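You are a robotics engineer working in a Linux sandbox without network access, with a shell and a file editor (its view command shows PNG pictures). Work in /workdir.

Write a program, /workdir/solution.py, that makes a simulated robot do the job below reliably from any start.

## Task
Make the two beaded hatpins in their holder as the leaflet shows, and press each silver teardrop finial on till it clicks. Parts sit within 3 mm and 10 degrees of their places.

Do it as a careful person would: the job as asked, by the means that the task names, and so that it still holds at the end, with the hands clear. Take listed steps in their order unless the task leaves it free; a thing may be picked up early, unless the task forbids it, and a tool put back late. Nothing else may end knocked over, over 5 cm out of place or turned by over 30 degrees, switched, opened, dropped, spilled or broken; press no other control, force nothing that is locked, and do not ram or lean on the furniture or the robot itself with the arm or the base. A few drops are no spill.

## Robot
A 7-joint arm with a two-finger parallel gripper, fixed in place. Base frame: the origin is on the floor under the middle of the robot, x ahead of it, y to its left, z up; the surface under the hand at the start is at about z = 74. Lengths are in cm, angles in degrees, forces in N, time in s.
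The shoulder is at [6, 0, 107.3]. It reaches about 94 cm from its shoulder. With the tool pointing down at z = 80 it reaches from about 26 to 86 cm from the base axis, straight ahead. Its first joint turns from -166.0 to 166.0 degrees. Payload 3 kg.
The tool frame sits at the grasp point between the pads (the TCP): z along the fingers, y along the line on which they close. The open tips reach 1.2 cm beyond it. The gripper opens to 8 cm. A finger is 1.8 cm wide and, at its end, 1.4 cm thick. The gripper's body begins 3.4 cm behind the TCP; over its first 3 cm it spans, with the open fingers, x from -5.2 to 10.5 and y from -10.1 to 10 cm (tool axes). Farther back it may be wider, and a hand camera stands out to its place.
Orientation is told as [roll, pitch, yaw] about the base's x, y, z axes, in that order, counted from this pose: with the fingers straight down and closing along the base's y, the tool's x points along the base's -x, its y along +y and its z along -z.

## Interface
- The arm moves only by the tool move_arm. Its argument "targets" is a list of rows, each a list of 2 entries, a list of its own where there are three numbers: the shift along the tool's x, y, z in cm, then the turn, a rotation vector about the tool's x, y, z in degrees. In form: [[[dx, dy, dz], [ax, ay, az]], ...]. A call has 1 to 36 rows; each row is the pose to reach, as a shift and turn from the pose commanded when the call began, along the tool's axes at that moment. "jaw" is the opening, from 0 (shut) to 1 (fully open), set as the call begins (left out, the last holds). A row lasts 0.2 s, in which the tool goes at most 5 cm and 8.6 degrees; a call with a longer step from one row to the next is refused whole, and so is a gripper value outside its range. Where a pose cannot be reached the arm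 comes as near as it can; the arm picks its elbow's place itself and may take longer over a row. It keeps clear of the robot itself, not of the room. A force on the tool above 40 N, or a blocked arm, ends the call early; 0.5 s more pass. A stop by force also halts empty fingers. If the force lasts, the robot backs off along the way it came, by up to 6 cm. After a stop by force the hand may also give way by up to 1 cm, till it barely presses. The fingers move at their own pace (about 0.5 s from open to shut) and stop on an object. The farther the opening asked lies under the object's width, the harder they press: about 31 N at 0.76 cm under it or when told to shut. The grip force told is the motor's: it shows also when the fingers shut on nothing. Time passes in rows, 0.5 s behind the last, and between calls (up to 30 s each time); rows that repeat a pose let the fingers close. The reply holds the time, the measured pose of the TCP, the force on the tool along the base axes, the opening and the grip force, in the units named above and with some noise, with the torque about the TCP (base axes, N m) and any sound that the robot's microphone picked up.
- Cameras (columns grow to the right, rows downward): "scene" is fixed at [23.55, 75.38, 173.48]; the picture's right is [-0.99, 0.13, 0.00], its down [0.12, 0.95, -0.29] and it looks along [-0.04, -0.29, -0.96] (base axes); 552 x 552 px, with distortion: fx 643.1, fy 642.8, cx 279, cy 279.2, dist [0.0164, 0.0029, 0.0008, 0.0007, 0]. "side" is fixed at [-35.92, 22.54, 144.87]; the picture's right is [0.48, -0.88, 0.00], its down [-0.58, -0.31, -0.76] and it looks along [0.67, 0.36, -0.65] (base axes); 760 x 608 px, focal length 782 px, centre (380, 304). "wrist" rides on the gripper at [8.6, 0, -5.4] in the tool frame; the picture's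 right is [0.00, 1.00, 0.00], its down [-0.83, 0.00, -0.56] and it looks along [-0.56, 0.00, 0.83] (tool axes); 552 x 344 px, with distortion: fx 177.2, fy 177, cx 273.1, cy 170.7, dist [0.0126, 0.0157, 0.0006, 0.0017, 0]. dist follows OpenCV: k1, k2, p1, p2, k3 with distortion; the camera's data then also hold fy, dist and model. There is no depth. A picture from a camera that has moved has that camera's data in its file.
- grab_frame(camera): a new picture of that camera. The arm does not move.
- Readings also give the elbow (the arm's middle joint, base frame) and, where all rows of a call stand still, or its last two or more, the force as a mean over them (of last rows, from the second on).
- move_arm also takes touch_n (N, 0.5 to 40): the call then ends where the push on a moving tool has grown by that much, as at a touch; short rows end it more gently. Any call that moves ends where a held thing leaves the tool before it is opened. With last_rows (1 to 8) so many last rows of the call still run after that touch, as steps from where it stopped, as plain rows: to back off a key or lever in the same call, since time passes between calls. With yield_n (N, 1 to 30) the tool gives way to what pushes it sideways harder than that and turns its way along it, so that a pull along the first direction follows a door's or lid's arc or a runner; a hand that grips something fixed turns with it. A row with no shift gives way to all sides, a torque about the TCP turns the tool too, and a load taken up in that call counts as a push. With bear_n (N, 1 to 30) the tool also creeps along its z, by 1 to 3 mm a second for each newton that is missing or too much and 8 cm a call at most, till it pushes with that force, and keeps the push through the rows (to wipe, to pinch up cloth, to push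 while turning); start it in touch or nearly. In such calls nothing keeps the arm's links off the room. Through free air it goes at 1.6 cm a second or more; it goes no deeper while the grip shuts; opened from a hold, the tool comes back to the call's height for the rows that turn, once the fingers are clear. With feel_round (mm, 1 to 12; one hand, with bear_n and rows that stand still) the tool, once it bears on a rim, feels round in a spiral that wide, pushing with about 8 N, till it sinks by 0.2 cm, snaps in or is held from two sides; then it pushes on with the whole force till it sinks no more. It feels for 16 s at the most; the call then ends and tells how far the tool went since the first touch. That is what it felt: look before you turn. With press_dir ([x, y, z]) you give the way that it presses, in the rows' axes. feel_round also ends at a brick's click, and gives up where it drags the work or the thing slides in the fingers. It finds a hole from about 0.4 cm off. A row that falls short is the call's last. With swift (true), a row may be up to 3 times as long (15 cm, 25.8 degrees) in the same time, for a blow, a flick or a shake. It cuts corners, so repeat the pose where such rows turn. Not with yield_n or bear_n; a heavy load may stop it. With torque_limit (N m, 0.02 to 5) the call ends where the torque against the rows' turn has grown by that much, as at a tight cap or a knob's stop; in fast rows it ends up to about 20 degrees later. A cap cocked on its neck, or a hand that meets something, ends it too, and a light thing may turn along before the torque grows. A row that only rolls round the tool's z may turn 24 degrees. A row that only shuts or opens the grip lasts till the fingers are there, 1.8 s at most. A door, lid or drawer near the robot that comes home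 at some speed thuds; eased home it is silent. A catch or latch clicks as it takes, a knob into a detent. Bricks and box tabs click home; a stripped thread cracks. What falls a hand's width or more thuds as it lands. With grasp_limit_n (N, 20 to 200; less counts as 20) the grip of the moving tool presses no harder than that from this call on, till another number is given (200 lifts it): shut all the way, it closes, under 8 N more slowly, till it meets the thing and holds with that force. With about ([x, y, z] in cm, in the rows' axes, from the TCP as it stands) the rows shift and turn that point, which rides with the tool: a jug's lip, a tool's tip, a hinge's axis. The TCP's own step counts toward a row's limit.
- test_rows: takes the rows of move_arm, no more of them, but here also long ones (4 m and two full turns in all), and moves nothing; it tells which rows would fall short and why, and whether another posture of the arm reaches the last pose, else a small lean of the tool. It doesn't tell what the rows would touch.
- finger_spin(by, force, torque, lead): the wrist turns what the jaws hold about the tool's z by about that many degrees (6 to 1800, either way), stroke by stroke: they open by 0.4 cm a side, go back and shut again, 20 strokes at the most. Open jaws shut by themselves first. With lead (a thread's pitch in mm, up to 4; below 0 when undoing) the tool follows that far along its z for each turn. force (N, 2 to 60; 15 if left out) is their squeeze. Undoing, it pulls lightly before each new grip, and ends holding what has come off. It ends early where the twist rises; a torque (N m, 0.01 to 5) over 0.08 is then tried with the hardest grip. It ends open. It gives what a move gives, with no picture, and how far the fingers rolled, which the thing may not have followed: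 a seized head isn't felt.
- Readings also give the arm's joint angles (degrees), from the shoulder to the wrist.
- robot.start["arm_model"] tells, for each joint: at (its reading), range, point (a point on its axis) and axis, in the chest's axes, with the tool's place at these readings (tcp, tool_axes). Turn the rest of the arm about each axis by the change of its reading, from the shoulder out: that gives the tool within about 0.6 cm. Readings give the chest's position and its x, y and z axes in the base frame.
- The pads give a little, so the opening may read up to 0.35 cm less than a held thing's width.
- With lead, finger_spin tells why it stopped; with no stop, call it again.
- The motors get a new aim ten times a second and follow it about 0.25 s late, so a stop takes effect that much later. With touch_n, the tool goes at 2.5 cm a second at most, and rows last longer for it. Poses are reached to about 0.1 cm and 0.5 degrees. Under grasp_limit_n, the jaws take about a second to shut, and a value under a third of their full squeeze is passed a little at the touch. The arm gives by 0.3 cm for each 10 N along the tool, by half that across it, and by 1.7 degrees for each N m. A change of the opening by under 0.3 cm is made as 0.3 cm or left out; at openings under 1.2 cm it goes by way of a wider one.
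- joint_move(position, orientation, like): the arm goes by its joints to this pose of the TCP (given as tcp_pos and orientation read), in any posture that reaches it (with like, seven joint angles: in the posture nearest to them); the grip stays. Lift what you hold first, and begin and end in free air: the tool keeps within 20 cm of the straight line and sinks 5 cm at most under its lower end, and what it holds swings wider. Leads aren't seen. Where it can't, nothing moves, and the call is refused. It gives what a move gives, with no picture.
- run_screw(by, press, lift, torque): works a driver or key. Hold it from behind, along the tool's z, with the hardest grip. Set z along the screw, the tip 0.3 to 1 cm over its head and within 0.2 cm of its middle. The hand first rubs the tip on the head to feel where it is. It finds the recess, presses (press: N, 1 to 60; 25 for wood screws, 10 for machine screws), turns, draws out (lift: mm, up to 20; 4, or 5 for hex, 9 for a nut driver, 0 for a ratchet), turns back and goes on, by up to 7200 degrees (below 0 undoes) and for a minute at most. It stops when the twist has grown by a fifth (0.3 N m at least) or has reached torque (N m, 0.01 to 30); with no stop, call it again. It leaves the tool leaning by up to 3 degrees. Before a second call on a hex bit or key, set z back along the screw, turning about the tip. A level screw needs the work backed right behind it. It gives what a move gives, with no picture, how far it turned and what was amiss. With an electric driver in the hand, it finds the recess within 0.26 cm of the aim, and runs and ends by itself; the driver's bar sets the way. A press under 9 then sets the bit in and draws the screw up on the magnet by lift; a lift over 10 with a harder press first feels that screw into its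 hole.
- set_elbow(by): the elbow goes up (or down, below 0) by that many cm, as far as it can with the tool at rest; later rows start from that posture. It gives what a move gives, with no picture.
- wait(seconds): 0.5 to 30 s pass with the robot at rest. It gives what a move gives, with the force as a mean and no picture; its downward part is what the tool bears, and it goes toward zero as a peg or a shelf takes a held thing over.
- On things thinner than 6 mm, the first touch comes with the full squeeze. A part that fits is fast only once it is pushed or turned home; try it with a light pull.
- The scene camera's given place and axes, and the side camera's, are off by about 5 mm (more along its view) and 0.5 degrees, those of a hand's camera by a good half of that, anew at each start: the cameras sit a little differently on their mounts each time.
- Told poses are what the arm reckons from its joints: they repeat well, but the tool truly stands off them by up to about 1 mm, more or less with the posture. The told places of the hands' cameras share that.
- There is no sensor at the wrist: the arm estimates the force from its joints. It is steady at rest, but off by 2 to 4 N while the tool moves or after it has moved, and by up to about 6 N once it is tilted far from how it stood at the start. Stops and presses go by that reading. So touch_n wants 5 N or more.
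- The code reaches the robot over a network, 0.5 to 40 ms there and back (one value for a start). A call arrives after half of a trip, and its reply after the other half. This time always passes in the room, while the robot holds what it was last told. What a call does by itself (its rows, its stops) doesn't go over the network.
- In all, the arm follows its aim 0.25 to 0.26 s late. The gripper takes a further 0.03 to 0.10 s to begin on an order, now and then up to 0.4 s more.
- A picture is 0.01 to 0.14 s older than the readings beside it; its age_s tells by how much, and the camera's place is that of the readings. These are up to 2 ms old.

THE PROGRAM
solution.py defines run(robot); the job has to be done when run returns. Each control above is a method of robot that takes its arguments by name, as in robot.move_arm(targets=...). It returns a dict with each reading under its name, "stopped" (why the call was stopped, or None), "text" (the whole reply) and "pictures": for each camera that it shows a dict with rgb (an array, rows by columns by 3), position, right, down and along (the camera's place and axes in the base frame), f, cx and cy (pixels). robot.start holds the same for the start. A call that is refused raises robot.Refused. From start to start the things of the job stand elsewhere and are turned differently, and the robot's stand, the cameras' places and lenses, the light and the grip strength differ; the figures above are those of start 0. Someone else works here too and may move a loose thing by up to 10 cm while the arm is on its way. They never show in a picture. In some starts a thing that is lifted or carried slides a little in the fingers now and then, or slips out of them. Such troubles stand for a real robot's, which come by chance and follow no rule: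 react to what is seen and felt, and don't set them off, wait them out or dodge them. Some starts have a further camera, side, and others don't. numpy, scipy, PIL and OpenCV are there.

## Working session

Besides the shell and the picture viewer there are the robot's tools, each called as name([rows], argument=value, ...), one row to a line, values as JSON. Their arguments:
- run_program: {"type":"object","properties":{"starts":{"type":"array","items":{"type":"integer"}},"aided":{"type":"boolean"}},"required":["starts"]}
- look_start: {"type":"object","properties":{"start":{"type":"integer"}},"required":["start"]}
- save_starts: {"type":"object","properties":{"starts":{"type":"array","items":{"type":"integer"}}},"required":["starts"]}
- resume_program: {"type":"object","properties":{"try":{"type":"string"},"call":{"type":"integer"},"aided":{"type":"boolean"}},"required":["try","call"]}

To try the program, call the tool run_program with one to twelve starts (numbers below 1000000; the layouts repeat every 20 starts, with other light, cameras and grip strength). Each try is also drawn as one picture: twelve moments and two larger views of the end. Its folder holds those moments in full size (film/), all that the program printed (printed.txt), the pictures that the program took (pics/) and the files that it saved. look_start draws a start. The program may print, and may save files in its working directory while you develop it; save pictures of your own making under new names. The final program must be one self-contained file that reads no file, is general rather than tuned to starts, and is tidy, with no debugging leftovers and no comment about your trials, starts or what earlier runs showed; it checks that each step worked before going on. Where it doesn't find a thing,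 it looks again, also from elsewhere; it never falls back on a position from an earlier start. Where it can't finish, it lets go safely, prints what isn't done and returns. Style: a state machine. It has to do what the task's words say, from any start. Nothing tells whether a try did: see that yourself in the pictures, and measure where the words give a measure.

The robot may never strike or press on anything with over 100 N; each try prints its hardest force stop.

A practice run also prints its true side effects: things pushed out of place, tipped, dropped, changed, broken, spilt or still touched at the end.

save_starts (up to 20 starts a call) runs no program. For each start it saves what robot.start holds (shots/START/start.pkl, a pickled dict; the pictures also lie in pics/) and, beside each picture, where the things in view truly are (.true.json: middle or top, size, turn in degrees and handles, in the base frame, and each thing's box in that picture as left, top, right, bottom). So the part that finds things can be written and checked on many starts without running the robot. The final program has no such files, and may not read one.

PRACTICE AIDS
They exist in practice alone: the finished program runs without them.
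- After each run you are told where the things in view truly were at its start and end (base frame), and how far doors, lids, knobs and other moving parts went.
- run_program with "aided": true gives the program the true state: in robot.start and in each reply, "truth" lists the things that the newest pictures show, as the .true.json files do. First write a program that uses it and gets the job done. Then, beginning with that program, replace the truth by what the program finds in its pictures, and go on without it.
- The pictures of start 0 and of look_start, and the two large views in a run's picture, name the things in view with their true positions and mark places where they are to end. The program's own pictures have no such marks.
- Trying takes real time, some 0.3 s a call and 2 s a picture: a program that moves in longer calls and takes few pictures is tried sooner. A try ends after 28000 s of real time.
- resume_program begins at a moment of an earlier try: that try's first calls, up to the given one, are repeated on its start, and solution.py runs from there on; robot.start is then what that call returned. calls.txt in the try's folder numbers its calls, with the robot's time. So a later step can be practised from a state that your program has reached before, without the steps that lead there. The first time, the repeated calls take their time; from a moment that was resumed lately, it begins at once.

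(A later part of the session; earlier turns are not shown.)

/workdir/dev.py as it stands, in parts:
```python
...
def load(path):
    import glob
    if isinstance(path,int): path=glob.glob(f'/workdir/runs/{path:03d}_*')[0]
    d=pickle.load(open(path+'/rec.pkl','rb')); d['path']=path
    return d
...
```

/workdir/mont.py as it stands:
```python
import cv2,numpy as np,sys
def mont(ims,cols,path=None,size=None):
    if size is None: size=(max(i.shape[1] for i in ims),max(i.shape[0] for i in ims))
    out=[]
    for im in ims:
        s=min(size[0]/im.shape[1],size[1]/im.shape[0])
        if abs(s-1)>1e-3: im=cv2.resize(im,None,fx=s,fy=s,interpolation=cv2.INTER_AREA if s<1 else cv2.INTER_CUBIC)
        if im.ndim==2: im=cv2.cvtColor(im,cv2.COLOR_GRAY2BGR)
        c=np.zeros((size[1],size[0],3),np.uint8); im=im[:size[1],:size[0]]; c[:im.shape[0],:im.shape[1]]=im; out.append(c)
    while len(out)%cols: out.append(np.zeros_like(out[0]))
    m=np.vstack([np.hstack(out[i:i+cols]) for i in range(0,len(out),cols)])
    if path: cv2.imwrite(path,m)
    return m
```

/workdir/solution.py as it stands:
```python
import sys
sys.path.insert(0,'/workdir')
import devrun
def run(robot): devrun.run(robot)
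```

```bash
cd /workdir && cat > t38.py <<'E'
import sys,glob,dev,numpy as np
d=dev.load('runs/'+sys.argv[1]); a,b=map(int,sys.argv[2].split(','))
for l in d['log']:
    if a<=l['n']<=b:
        r=l['r']; print(l['n'],l['stack'][1:3],r['tcp_pos'],r['orientation'],r['ft_force'],r.get('mean force'),r['opening'],r.get('heard',''),(r['stopped'] or '')[:60])
for p in d['pics']:
    if a-12<=p['n']<=b+6: print(p['n'],[(t['centre'],t['tilt']) for t in p['truth'] or [] if 'finial' in t['name']])
E
python3 t38.py 044_start331 472,487; echo; python3 t38.py 044_start331 560,584; echo; python3 t38.py 043_start301 739,757
```

```text
472 ['swing', 'travel'] [25.72, 68.46, 94.09] [0.2, 0.0, 90.0] [0.8, -0.5, -1.2] None 0.0  
473 ['move', 'lower'] [25.81, 68.51, 92.62] [-0.4, 0.0, 90.1] [-0.7, 0.0, -0.9] [-0.65, 0.11, -0.99] 0.0  
474 ['move', 'settle'] [25.79, 68.54, 90.62] [0.1, -0.1, 90.0] [0.8, 0.7, 0.8] [0.76, 0.71, 0.66] 0.0  
475 ['move', 'feel'] [25.82, 68.57, 89.72] [0.1, -0.1, 90.0] [0.3, -0.1, 1.9] None 0.0  stopped in row 12: the force on the tool changed by as much 
476 ['move', 'press'] [25.68, 68.49, 89.75] [0.1, -0.1, 90.1] [0.1, 0.5, 4.2] [0.22, 0.41, 4.14] 0.0  
477 ['move', 'press'] [25.78, 68.48, 89.7] [0.1, 0.2, 90.1] [0.4, 1.8, 5.7] [0.28, 1.81, 5.62] 0.0  
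478 ['move', 'press'] [25.76, 68.52, 89.71] [-0.4, 0.0, 90.1] [0.5, 1.2, 8.3] [0.38, 1.11, 8.44] 0.0  
479 ['move', 'press'] [25.75, 68.56, 89.7] [-0.1, -0.4, 90.1] [0.6, 1.6, 10.8] [0.49, 1.64, 10.87] 0.0  
480 ['move', 'press'] [25.75, 68.51, 89.69] [0.0, 0.3, 89.6] [0.1, 1.2, 11.4] [-0.03, 1.02, 11.63] 0.0  
481 ['move', 'press'] [25.81, 68.57, 89.69] [0.3, -0.3, 90.1] [-0.5, -0.2, 12.2] [-0.29, -0.1, 12.19] 0.0  
482 ['move', 'press'] [25.78, 68.55, 89.68] [-0.3, -0.3, 90.1] [-0.9, -1.3, 16.0] [-0.77, -1.12, 15.96] 0.0  
483 ['move', 'press'] [25.78, 68.47, 89.67] [0.2, 0.3, 90.1] [-1.3, 0.3, 17.4] [-1.22, 0.38, 17.26] 0.0  
484 ['move', 'press'] [25.78, 68.58, 89.6] [0.1, 0.0, 90.1] [-0.5, 0.6, 18.6] [-0.55, 0.6, 18.78] 0.0  
485 ['move', 'press'] [25.77, 68.55, 89.62] [0.0, -0.1, 90.1] [0.2, 0.1, -0.1] None 0.0 snap stopped in row 2: the force on the tool passed its limit at 
486 ['move', 'settle'] [25.77, 68.56, 90.54] [0.0, 0.0, 90.1] [1.1, -0.9, -1.5] [0.92, -0.35, -1.36] 0.0  
487 ['set_jaw', 'withdraw'] [25.77, 68.56, 90.53] [0.0, 0.0, 90.1] [1.1, -0.4, -1.6] [1.18, -0.66, -1.63] 7.0  
467 [([25.9, 68.5, 87.6], 0), ([40.8, 57.1, 74.5], 111)]
469 [([25.9, 68.5, 87.6], 0), ([40.8, 57.1, 74.5], 111)]
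490 [([25.9, 68.5, 87.4], 0), ([40.8, 57.1, 74.5], 111)]
493 [([25.9, 68.5, 87.4], 0), ([40.8, 57.1, 74.5], 111)]

560 ['swing', 'travel'] [32.98, 68.46, 94.06] [0.1, 0.0, 90.0] [-1.1, -0.6, 0.8] None 0.0  
561 ['move', 'lower'] [33.0, 68.58, 92.63] [0.2, 0.0, 90.1] [0.3, 1.2, 0.6] [0.14, 1.33, 0.62] 0.0  
562 ['move', 'settle'] [32.94, 68.5, 90.67] [-0.3, 0.1, 90.1] [-0.1, 1.1, -0.3] [-0.05, 1.23, -0.69] 0.0  
563 ['move', 'feel'] [32.95, 68.54, 89.72] [-0.3, 0.1, 90.1] [0.0, 0.6, 1.6] None 0.0  stopped in row 12: the force on the tool changed by as much 
564 ['move', 'press'] [32.93, 68.51, 89.72] [0.1, -0.1, 90.1] [-0.8, 0.2, 4.6] [-0.78, 0.25, 4.53] 0.0  
565 ['move', 'press'] [32.94, 68.56, 89.72] [0.1, -0.2, 90.1] [-0.7, 0.4, 6.2] [-0.59, 0.39, 6.06] 0.0  
566 ['move', 'press'] [33.04, 68.51, 89.71] [0.1, 0.0, 89.6] [-0.5, 0.5, 7.9] [-0.48, 0.42, 7.86] 0.0  
567 ['move', 'press'] [33.05, 68.52, 89.7] [0.0, -0.3, 90.1] [-0.8, 0.1, 9.6] [-0.83, 0.25, 9.47] 0.0  
568 ['move', 'press'] [32.93, 68.58, 89.69] [-0.2, 0.0, 90.1] [-0.5, 1.5, 12.0] [-0.65, 1.45, 12.23] 0.0  
569 ['move', 'press'] [32.96, 68.56, 89.69] [-0.2, -0.1, 90.1] [-0.6, 2.0, 13.0] [-0.79, 2.04, 13.2] 0.0  
570 ['move', 'press'] [33.01, 68.5, 89.67] [0.2, 0.2, 90.1] [0.7, 2.0, 16.9] [0.56, 1.8, 16.46] 0.0  
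571 ['move', 'press'] [32.9, 68.44, 89.64] [-0.1, -0.5, 90.1] [-0.1, 1.2, 16.8] [0.31, 1.22, 16.78] 0.0  
572 ['move', 'press'] [33.0, 68.62, 89.6] [0.1, 0.1, 89.7] [-0.5, 0.1, 19.3] [-0.69, 0.01, 19.22] 0.0  
573 ['move', 'press'] [32.99, 68.58, 89.55] [-0.1, -0.1, 90.2] [0.0, 0.2, 21.1] [-0.02, 0.18, 20.92] 0.0  
574 ['move', 'press'] [32.96, 68.54, 89.56] [-0.2, -0.2, 90.2] [0.6, 0.4, 23.3] [0.6, 0.41, 23.42] 0.0  
575 ['move', 'press'] [32.95, 68.47, 89.56] [-0.1, 0.4, 89.8] [0.4, 0.5, 26.0] [0.5, 0.48, 25.78] 0.0  
576 ['move', 'press'] [33.03, 68.53, 89.52] [0.0, -0.2, 89.8] [0.8, 0.8, 28.8] [0.7, 0.65, 28.89] 0.0  
577 ['move', 'press'] [33.03, 68.56, 89.52] [0.1, -0.4, 90.3] [0.4, 1.1, 30.8] [0.42, 0.99, 30.92] 0.0  
578 ['move', 'press'] [32.87, 68.51, 89.52] [0.0, 0.2, 89.9] [-0.8, 1.0, 32.9] [-0.22, 0.66, 32.95] 0.0  
579 ['move', 'settle'] [32.9, 68.36, 89.54] [0.3, 0.8, 89.9] [0.0, 0.6, 16.1] [-0.22, 0.96, 16.48] 0.0  
580 ['move', 'settle'] [32.94, 68.33, 89.62] [0.0, 0.4, 90.2] [-0.7, 0.8, 2.0] [-0.59, 0.91, 2.16] 0.0 snap 
581 ['move', 'settle'] [32.96, 68.48, 90.43] [-0.1, -0.1, 90.2] [-0.4, 0.7, -1.9] [-0.05, 0.51, -1.64] 0.0  
582 ['move', 'settle'] [32.95, 68.49, 91.46] [-0.1, -0.1, 90.2] [-0.3, 0.0, -0.5] [-0.12, 0.02, -0.57] 0.0  
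583 ['set_jaw', 'withdraw'] [32.95, 68.49, 91.46] [-0.1, -0.1, 90.2] [-0.2, -0.1, -0.4] [-0.17, -0.02, -0.4] 7.0  
584 ['move', 'settle'] [32.93, 68.48, 93.0] [-0.1, -0.1, 90.2] [-0.3, -0.2, -1.8] [-0.26, -0.04, -1.4] 7.0  
555 [([25.9, 68.5, 87.4], 0), ([33.1, 68.5, 87.6], 0)]
557 [([25.9, 68.5, 87.4], 0), ([33.1, 68.5, 87.6], 0)]
587 [([25.9, 68.5, 87.4], 0), ([33.1, 68.5, 87.4], 0)]

739 ['swing', 'travel'] [25.93, 53.47, 94.1] [0.0, -0.2, 89.7] [0.1, -0.6, -0.9] None 0.0  
740 ['move', 'lower'] [25.94, 53.48, 92.67] [0.2, 0.3, 90.3] [-0.4, 0.2, -0.4] [-0.52, 0.21, -0.32] 0.0  
741 ['move', 'settle'] [25.94, 53.51, 90.58] [0.0, -0.1, 89.8] [-1.4, 0.9, 0.4] [-0.76, 1.12, -0.47] 0.0  
742 ['move', 'feel'] [25.99, 53.61, 89.76] [0.0, -0.1, 89.8] [1.6, -0.5, -0.2] None 0.0  stopped in row 11: the force on the tool changed by as much 
743 ['move', 'press'] [25.96, 53.44, 89.75] [0.0, -0.2, 89.8] [0.0, 1.5, 3.2] [-0.06, 1.38, 3.23] 0.0  
744 ['move', 'press'] [25.96, 53.52, 89.75] [-0.3, 0.3, 89.7] [-0.3, 1.6, 3.9] [-0.22, 1.56, 3.88] 0.0  
745 ['move', 'press'] [25.91, 53.54, 89.73] [0.0, -0.2, 90.2] [-0.9, 0.1, 8.2] [-0.78, 0.04, 8.39] 0.0  
746 ['move', 'press'] [25.91, 53.56, 89.72] [0.0, -0.2, 90.2] [-1.2, -1.3, 9.5] [-1.23, -1.31, 9.54] 0.0  
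747 ['move', 'press'] [25.99, 53.54, 89.7] [0.0, -0.2, 89.7] [-1.5, 1.0, 13.3] [-1.39, 0.99, 13.26] 0.0  
748 ['move', 'press'] [25.92, 53.53, 89.7] [0.0, -0.3, 89.7] [-0.2, 1.0, 15.9] [-0.3, 0.96, 15.88] 0.0  
749 ['move', 'press'] [26.02, 53.51, 89.65] [0.1, 0.1, 89.7] [-0.5, 0.7, 17.1] [-0.52, 0.73, 17.08] 0.0  
750 ['move', 'press'] [25.93, 53.52, 89.56] [-0.4, 0.1, 90.1] [0.5, 0.0, 17.4] [0.44, 0.07, 17.51] 0.0  
751 ['move', 'press'] [25.98, 53.58, 89.55] [0.2, 0.1, 90.1] [0.4, 1.3, 21.6] [0.43, 1.25, 21.71] 0.0  
752 ['move', 'press'] [25.95, 53.49, 89.57] [0.1, -0.2, 89.6] [0.5, 1.0, 23.1] [0.71, 1.13, 22.98] 0.0  
753 ['move', 'press'] [25.87, 53.55, 89.55] [0.1, -0.3, 90.1] [0.4, -0.4, 27.7] [0.44, -0.41, 27.81] 0.0  
754 ['move', 'press'] [25.92, 53.53, 89.55] [-0.3, -0.2, 90.1] [-0.1, 1.8, 30.0] [-0.08, 1.83, 29.96] 0.0  
755 ['move', 'press'] [26.0, 53.58, 89.56] [-0.1, 0.0, 89.5] [1.4, 1.8, 34.1] [1.51, 1.79, 34.23] 0.0  
756 ['move', 'settle'] [25.85, 53.25, 89.57] [0.2, 0.9, 90.0] [0.4, 0.6, 15.7] [0.69, 0.79, 15.85] 0.0 snap 
757 ['move', 'settle'] [25.87, 53.32, 89.77] [0.0, 0.3, 90.0] [-0.7, -0.7, -1.6] [-0.66, -0.05, -1.37] 0.0  
734 [([52.6, 47.8, 75.4], 90), ([25.9, 53.5, 87.6], 0)]
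736 [([52.6, 47.8, 75.4], 90), ([25.9, 53.5, 87.6], 0)]
763 [([52.6, 47.8, 75.4], 90), ([25.9, 53.5, 87.4], 0)]
```

```bash
cd /workdir && python3 t38.py 044_start321 454,465; python3 - <<'E'
import dev,cv2
from mont import mont
d=dev.load('runs/044_start321')
ims=[cv2.imdecode(p['pic']['rgb'],1)[...,::-1].copy() for p in d['pics'] if 442<p['n']<=465]
mont(ims,2,'v/m.png')
E
```

```text
455 ['set_jaw', 'travel'] [39.69, 63.52, 82.26] [0.0, 0.1, 110.0] [-1.6, -0.5, -1.2] [-1.51, -0.44, -1.22] 1.75  
456 ['swing', 'travel'] [40.99, 59.14, 84.53] [0.1, -5.3, 92.4] [-1.3, -0.4, -0.9] None 1.75  
457 ['move', 'lower'] [40.97, 59.09, 78.5] [-0.1, -4.7, 92.6] [-1.9, 0.0, 0.3] [-1.92, 0.05, 0.09] 1.75  
459 ['move', 'settle'] [40.98, 59.18, 78.5] [0.1, -5.1, 92.1] [-1.3, 0.0, -0.9] [-1.7, 0.28, -0.57] 1.75  
460 ['move', 'lower'] [40.98, 59.15, 76.71] [0.0, -4.8, 92.4] [-1.6, -0.6, -0.3] [-2.24, -0.61, 0.3] 1.75  
461 ['move', 'feel'] [41.0, 59.16, 75.84] [-0.1, -4.9, 92.4] [-1.8, -0.5, 0.7] None 1.75  stopped in row 8: the force on the tool changed by as much a
462 ['move', 'feel'] [41.01, 59.17, 75.84] [-0.1, -4.9, 92.4] [-1.8, -1.0, 0.6] None 1.75  stopped in row 3: the force on the tool changed by as much a
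463 ['move', 'land'] [41.01, 59.17, 75.84] [-0.1, -4.9, 92.4] [-1.7, -1.2, 0.5] [-1.62, -1.12, 0.45] 1.75  
464 ['move', 'settle'] [41.01, 59.22, 83.89] [0.0, -4.9, 92.4] [-0.1, -0.3, 0.5] [0.03, -0.46, 0.15] 1.75  
465 ['set_jaw', 'withdraw'] [41.01, 59.22, 83.88] [0.0, -4.9, 92.4] [0.1, -0.5, 0.5] [0.0, -0.45, 0.44] 7.03  
442 [([52.5, 48.1, 75.4], 90), ([41.0, 59.5, 74.6], 94)]
446 [([52.5, 48.1, 75.4], 90), ([41.0, 59.5, 74.6], 94)]
450 [([52.5, 48.1, 75.4], 90), ([41.0, 59.5, 74.6], 94)]
454 [([52.5, 48.1, 75.4], 90), ([41.0, 59.5, 74.6], 94)]
458 [([52.5, 48.1, 75.4], 90), ([41.0, 59.5, 74.6], 94)]
469 [([52.5, 48.1, 75.4], 90), ([41.0, 59.5, 74.6], 94)]
471 [([52.5, 48.1, 75.4], 90), ([41.0, 59.5, 74.6], 94)]
```

```bash
cd /workdir; ls; wc -l src/*.py hatpin.py; cat build.sh
```

```text
__pycache__
an.py
build.sh
dev.py
devrun.py
dump.py
ed.py
fix0.npy
hatpin.py
hatpin_v5.py
hatpin_v6.py
hatpin_v7.py
hatpin_v8.py
holders.py
mont.py
pics
runs
shots
solution.py
solution_dev.py
solution_drop.py
solution_jam.py
src
src_v3
src_v4
src_v5
src_v6
st.py
start0
t1.py
t10.py
t11.py
t12.py
t13.py
t14.py
t15.py
t16.py
t17.py
t18.py
t19.py
t2.py
t20.py
t21.py
t22.py
t23.py
t24.py
t25.py
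t26.py
t27.py
t28.py
t29.py
t3.py
t30.py
t31.py
t32.py
t33.py
t34.py
t35.py
t36.py
t37.py
t38.py
t4.py
t5.py
t6.py
t7.py
t8.py
t9.py
truth.py
v
vlib.py
xlib.py
xp.py
   182 src/a_head.py
    82 src/b_view.py
    40 src/c_holder.py
   165 src/d_space.py
   362 src/e_arm.py
   270 src/f_fit.py
   126 src/g_chart.py
   140 src/h_kit.py
   245 src/i_plan.py
   247 src/x_scout.py
   337 src/y_job.py
  2196 hatpin.py
  4392 total
#!/bin/bash
cd /workdir; cat src/[a-z]_*.py > hatpin.py
```

```bash
cd /workdir; cat src/y_job.py
```

```text
# ---------------------------------------------------------------------------------------------- the job

TROUBLES_PER_STEP = 12
HOVER = 3.0                             # over a part before the fingers go down


class Job:
    """The state machine.  Each state is a method that returns the next one, or raises Trouble.

        find_holder -> calibrate -> survey -> clear -> choose_part -> pick_up -> aim -> put_in -> verify (-> press)
        -> next_step -> choose_part ... -> final_check -> finish

    A part that cannot go straight to its place is moved first (pick_up -> put_down), one that cannot be gripped
    at all leads to make_room, and a finial that does not click to straighten.  After a trouble, recover frees the
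    hand and the table is surveyed again; after too many, give_up lets go and tells what is left.
    """

    def __init__(self, robot):
        self.robot = robot
        self.space = Workspace()
        self.arm = Arm(robot, self.space)
        self.scout = Scout(self.arm)
        self.planner = None
        self.stacks, self.steps = [], []
        self.part = self.grasp = self.held = self.entry = None
        self.direct = False                 # the grasp lets the part go straight to its place
        self.offered = False                # the part has been carried toward its place, so it may have ended there
        self.board_slid = False
        self.cleared = []                   # places of parts that need no clearing away
        self.troubles = self.surveys = self.put_downs = self.offers = self.clicks = 0

    def run(self):
        state = self.find_holder
        while state:
            try:
                state = state()
            except Trouble as trouble:
                print(f"Trouble: {trouble}.")
                self.troubles += 1
                state = self.recover if self.troubles < TROUBLES_PER_STEP else self.give_up

    @property
    def stack(self):
        return self.steps[0][0]

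    @property
    def kind(self):
        return self.steps[0][1]

    @property
    def clicked(self):
        return self.arm.clicks > self.clicks

    # Getting to know the table.

    def find_holder(self):
        self.scout.find_holder(self.robot.start["pictures"])
        return self.calibrate

    def calibrate(self):
        self.scout.touch_holder()
        self.scout.calibrate()
        self.planner = Planner(self.arm, self.scout.holder)
        self.stacks = [Stack(side, socket) for side, socket in zip(("left", "right"), self.scout.sockets)]
        self.steps = [step for kinds in LEAFLET for step in zip(self.stacks, kinds)]
        return self.survey

    def survey(self):
        self.surveys += 1
        self.scout.survey(self.surveys - 1, self.kind is HATPIN)
        return self.clear

    def clear(self):
        """While a pin is still to be set, move away any part that the hatpins would hem in."""
        for guess in self.scout.parts if self.kind is HATPIN else []:
            place = guess.fit.centre
            if guess.kind in (HATPIN, SPARE) or guess.rating < LEAST_PART \
                    or min(np.linalg.norm(place - stack.socket) for stack in self.stacks) > HAND_REACH \
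                    or any(np.linalg.norm(place - other) < 1.0 for other in self.cleared):
                continue
            may_be_finial = guess.ratings.get(FINIAL, -1) >= guess.rating - 0.1
            if not may_be_finial and not self.planner.hemmed_in_later(guess, self.stacks):
                self.cleared.append(place)
                continue
            self.part, self.direct = self.scout.inspect(guess, guess.kind), False
            if self.part and self.part.kind is not SPARE and self.planner.hemmed_in_later(self.part, self.stacks):
                self.grasp = self.planner.any_grasp(self.part)
                if self.grasp:
                    return self.pick_up
            self.cleared.append(place)
            return self.survey if self.part is None and guess.rating > 2 * LEAST_PART else self.clear
        return self.choose_part

    # One part.

    def choose_part(self):
        """Look closely at the next part and plan how to grip it."""
        kind = self.kind
        self.part = self.scout.find(kind)
        self.grasp = self.planner.grasp(self.part, self.stack)
        self.direct = self.grasp is not None
        if not self.direct and not self.part.slot:
            self.grasp = self.planner.any_grasp(self.part)
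        return self.pick_up if self.grasp else self.make_room

    def make_room(self):
        """Slide the emptied pin board a little away from a part that it hems in.  This is done once at most."""
        arm = self.arm
        plan = None if self.kind is HATPIN or self.board_slid else self.planner.board_slide(self.part)
        if plan is None:
            self.scout.verdicts.append((self.kind, self.part.fit.centre, -0.15))
            raise Trouble(f"the fingers cannot get at the {self.kind.name}")
        grasp, shift = plan
        arm.travel(grasp.pose, grasp.opening)
        arm.shut(grasp.width)
        self.board_slid = abs(arm.opening - grasp.width) < 0.5
        if self.board_slid:
            arm.move(grasp.pose.shifted(shift), step=0.3, touch_n=2 * LIGHT_TOUCH)
        arm.set_jaw(grasp.opening)
        self.space.floor = self.space.things["pin block"].top
        arm.withdraw()
        if not self.board_slid:
            raise Trouble("the fingers did not close on the pin block")
        return self.survey

    def pick_up(self):
        arm, grasp, part = self.arm, self.grasp, self.part
        arm.travel(grasp.pose.raised(HOVER), grasp.opening)
        if not part.slot:
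            grasp.pose = grasp.pose.shifted(part.shift_in(arm.look()))
        arm.settle(grasp.pose.raised(HOVER))
        arm.lower(grasp.pose.raised(1.2))
        if not arm.land(grasp.pose, slack=0.2):
            raise Trouble(f"the fingers met something beside the {part.kind.name}")
        arm.shut(grasp.width)
        if self.direct:
            least, most = max(grasp.width - 0.3, EMPTY), grasp.width + 0.3
        else:
            least, most = EMPTY, min(grasp.opening - 0.2, grasp.width + 1.1)
        if not least < arm.opening < most:
            arm.set_jaw(grasp.opening)
            raise Trouble(f"the fingers did not close on the {part.kind.name}")
        self.scout.forget(part)
        self.hold(Fit(arm.pose.local(grasp.pose.world(grasp.held.centre)) * [1, 0, 1], grasp.held.axis))
        self.offers = 0
        return self.aim if self.direct else self.put_down

    def hold(self, held):
        self.held = held
        self.arm.load = held.centre + self.part.kind.shape.surface(held.axis[None], 8)[0]

    def aim(self):
        """Carry the part over its place and measure both."""
        arm, stack, kind = self.arm, self.stack, self.kind
        entry = self.planner.entry(stack, kind, self.held)
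        if entry is None:
            raise Trouble(f"the {kind.name} cannot be brought to the {stack.name} as it is held")
        self.offered, self.clicks = True, arm.clicks
        first, last = stations(entry, kind)
        arm.travel(first)
        views = [arm.look()]
        arm.settle(last, 0.3)
        views.append(arm.look())
        if kind is HATPIN:
            stack.locate(views)
        else:
            stack.measure(views)
            if stack.pin.score < -0.02:
                raise Trouble(f"the {stack.name} is not to be seen in its socket")
        measured = fit_held(kind.shape, views, self.held, self.grasp.pose.axes[2])
        if measured.score < 0.0:
            raise Trouble(f"the {kind.name} is not to be seen between the fingers")
        if np.linalg.norm(measured.centre - self.held.centre) > 0.2:
            self.hold(measured)
            if entry_depth(stack, kind, self.held) is None:
                raise Trouble(f"the {kind.name} has slid in the fingers")
        self.entry = entry_pose(stack, kind, self.held, entry.axes)
        return self.put_in

    def put_in(self):
        """Lead the part into the socket or onto the pin, and let go only if it went in."""
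        arm, kind, entry = self.arm, self.kind, self.entry
        depth = entry_depth(self.stack, kind, self.held)
        above = entry.raised(arm.pose.position[2] - entry.position[2])
        arm.settle(above, 0.2)
        arm.settle(entry.raised(0.9), 0.04)
        before = arm.look()
        beyond = 0.0 if kind.shape.two_sided else 0.25
        went_in = arm.feel(entry.raised(-depth - beyond), slack=depth / 2 + beyond) or self.clicked
        if not went_in and (kind is HATPIN or not self.caught_on_pin(before)):
            arm.settle(above, 0.3)
            self.offers += 1
            if self.offers < 3:
                return self.aim
            raise Trouble(f"the {kind.name} does not go into its place")
        arm.set_jaw(max(kind.width + 0.9, 1.4))
        return self.verify

    def caught_on_pin(self, before):
        """Lift a part that stopped short only a little.  If the pin comes along, the part is on it: go back down."""
        arm, stopped = self.arm, self.arm.pose
        arm.settle(before.tool, 0.04)
        after = arm.look()
        for view in before, after:
            view.hide(arm.load)
        caught = self.stack.has_risen(before, after, before.tool.position[2] - stopped.position[2])
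        if caught:
            arm.feel(stopped, slack=0.3)
        return caught

    def verify(self):
        """See whether the part is in its place."""
        stack, kind = self.stack, self.kind
        self.space.things[stack.name] = stack.column(kind)
        self.arm.withdraw()
        arrived = self.scout.sees_on(stack, kind)
        if not arrived:
            self.offered = False
            if kind is HATPIN:
                del self.space.things[stack.name]
            raise Trouble(f"the {kind.name} is not in its place on the {stack.name}")
        if self.part.slot:
            self.scout.slots.remove(self.part.slot)
        return self.press if kind is FINIAL else self.next_step

    def press(self):
        """Press the finial down with the shut fingertips until it clicks."""
        arm = self.arm
        if self.clicked:
            return self.next_step
        pose = self.planner.pose_over(self.stack, TEARDROP.top + FINGER_TIP + 1.0, sorted(span(90, 15), key=abs))
        arm.travel(pose.raised(2.0), 0.0)
        arm.settle(pose)
        unloaded = arm.force[2]
        arm.feel(pose.raised(-1.6), slack=1.2)
        for _ in range(20):
            sunk = pose.position[2] - arm.pose.position[2]
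            if self.clicked or arm.force[2] - unloaded > HARDEST_PRESS or sunk > 1.7:
                break
            arm.move(pose.raised(-sunk - 0.16), step=0.06)
        arm.settle(pose, 0.3)
        arm.withdraw()
        return self.next_step if self.clicked else self.straighten

    def straighten(self):
        """A finial that has gone on askew does not click: squeeze it upright, from two directions in turn."""
        arm, opening = self.arm, FINIAL.width + 1.6
        for yaws in (0, 15, -15), (90, -90, 75, -75):
            pose = self.planner.pose_over(self.stack, 0.85, yaws)
            arm.travel(pose.raised(HOVER), opening)
            arm.settle(pose.raised(HOVER))
            arm.lower(pose)
            arm.shut(FINIAL.width)
            arm.set_jaw(opening)
            arm.withdraw()
            if self.clicked:
                return self.next_step
        raise Trouble(f"the finial of the {self.stack.name} did not click")

    def next_step(self):
        stack, kind = self.steps.pop(0)
        stack.kinds.append(kind)
        self.offered = False
        self.troubles = self.put_downs = 0
        self.cleared.clear()
        if kind is HATPIN and self.kind is not HATPIN:
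            self.scout.forget_pins()
        return self.clear if self.steps else self.final_check

    def put_down(self):
        """Put the held part on a free piece of the table, or a pin back into its board, to take it anew."""
        arm, part, held, kind = self.arm, self.part, self.held, self.part.kind
        if part.slot:
            pose = self.grasp.pose.shifted(self.grasp.pose.axes @ (self.grasp.held.centre - held.centre))
        else:
            pose = self.planner.resting_pose(kind, held, min(tilt_of(self.grasp.pose.axes[2]), 40))
        if pose is None:
            raise Trouble(f"there is no room to put the {kind.name} down")
        arm.travel(pose.raised(HOVER))
        arm.land(pose.raised(-0.05), slack=1.5, step=0.15)
        place = arm.pose.world(held.centre)
        self.scout.note(Part({kind: 1.0}, Fit(place, arm.pose.axes @ held.axis), part.slot))
        self.cleared.append(place)
        self.offered = False
        arm.set_jaw(arm.opening + 1.0)
        arm.withdraw()
        self.put_downs += kind is self.kind
        if self.put_downs > 3:
            raise Trouble(f"the {kind.name} had to be put down again")
        return self.clear

    # Troubles and the end.

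    def recover(self):
        if self.arm.holding:
            return self.put_down
        if self.offered:
            return self.verify
        self.arm.withdraw()
        if not self.stacks:
            return self.find_holder
        return self.survey if self.steps else self.final_check

    def final_check(self):
        """See that both hatpins still stand with their finials on, which keep the beads from leaving."""
        for stack in self.stacks:
            if not self.scout.sees_on(stack, FINIAL):
                raise Trouble(f"the finial of the {stack.name} is no longer to be seen")
        return self.finish

    def finish(self):
        self.arm.stand_back()
        print("Both hatpins are made, and both finials have clicked.")

    def give_up(self):
        """Let go of what is held where it rests on something, leave the hand clear and tell what is left."""
        arm = self.arm
        left = [f"{kind.name} of the {stack.name}" for stack, kind in self.steps]
        with suppress(Trouble):
            if arm.holding:
                self.put_down()
        with suppress(Trouble):
            if arm.holding:
                arm.land(arm.pose.raised(self.space.table - arm.pose.position[2]), slack=np.inf)
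                arm.set_jaw(arm.opening + 1.0)
            for stack in self.stacks:
                if stack.kinds and not self.scout.sees_on(stack, stack.kinds.pop()):
                    left.append(f"the {stack.name}, which no longer stands as it was made")
        with suppress(Trouble):
            arm.stand_back()
        print("Not done:", ", ".join(left) or ("the last look at the hatpins" if self.stacks else "all of the job"))


def run(robot):
    Job(robot).run()
```

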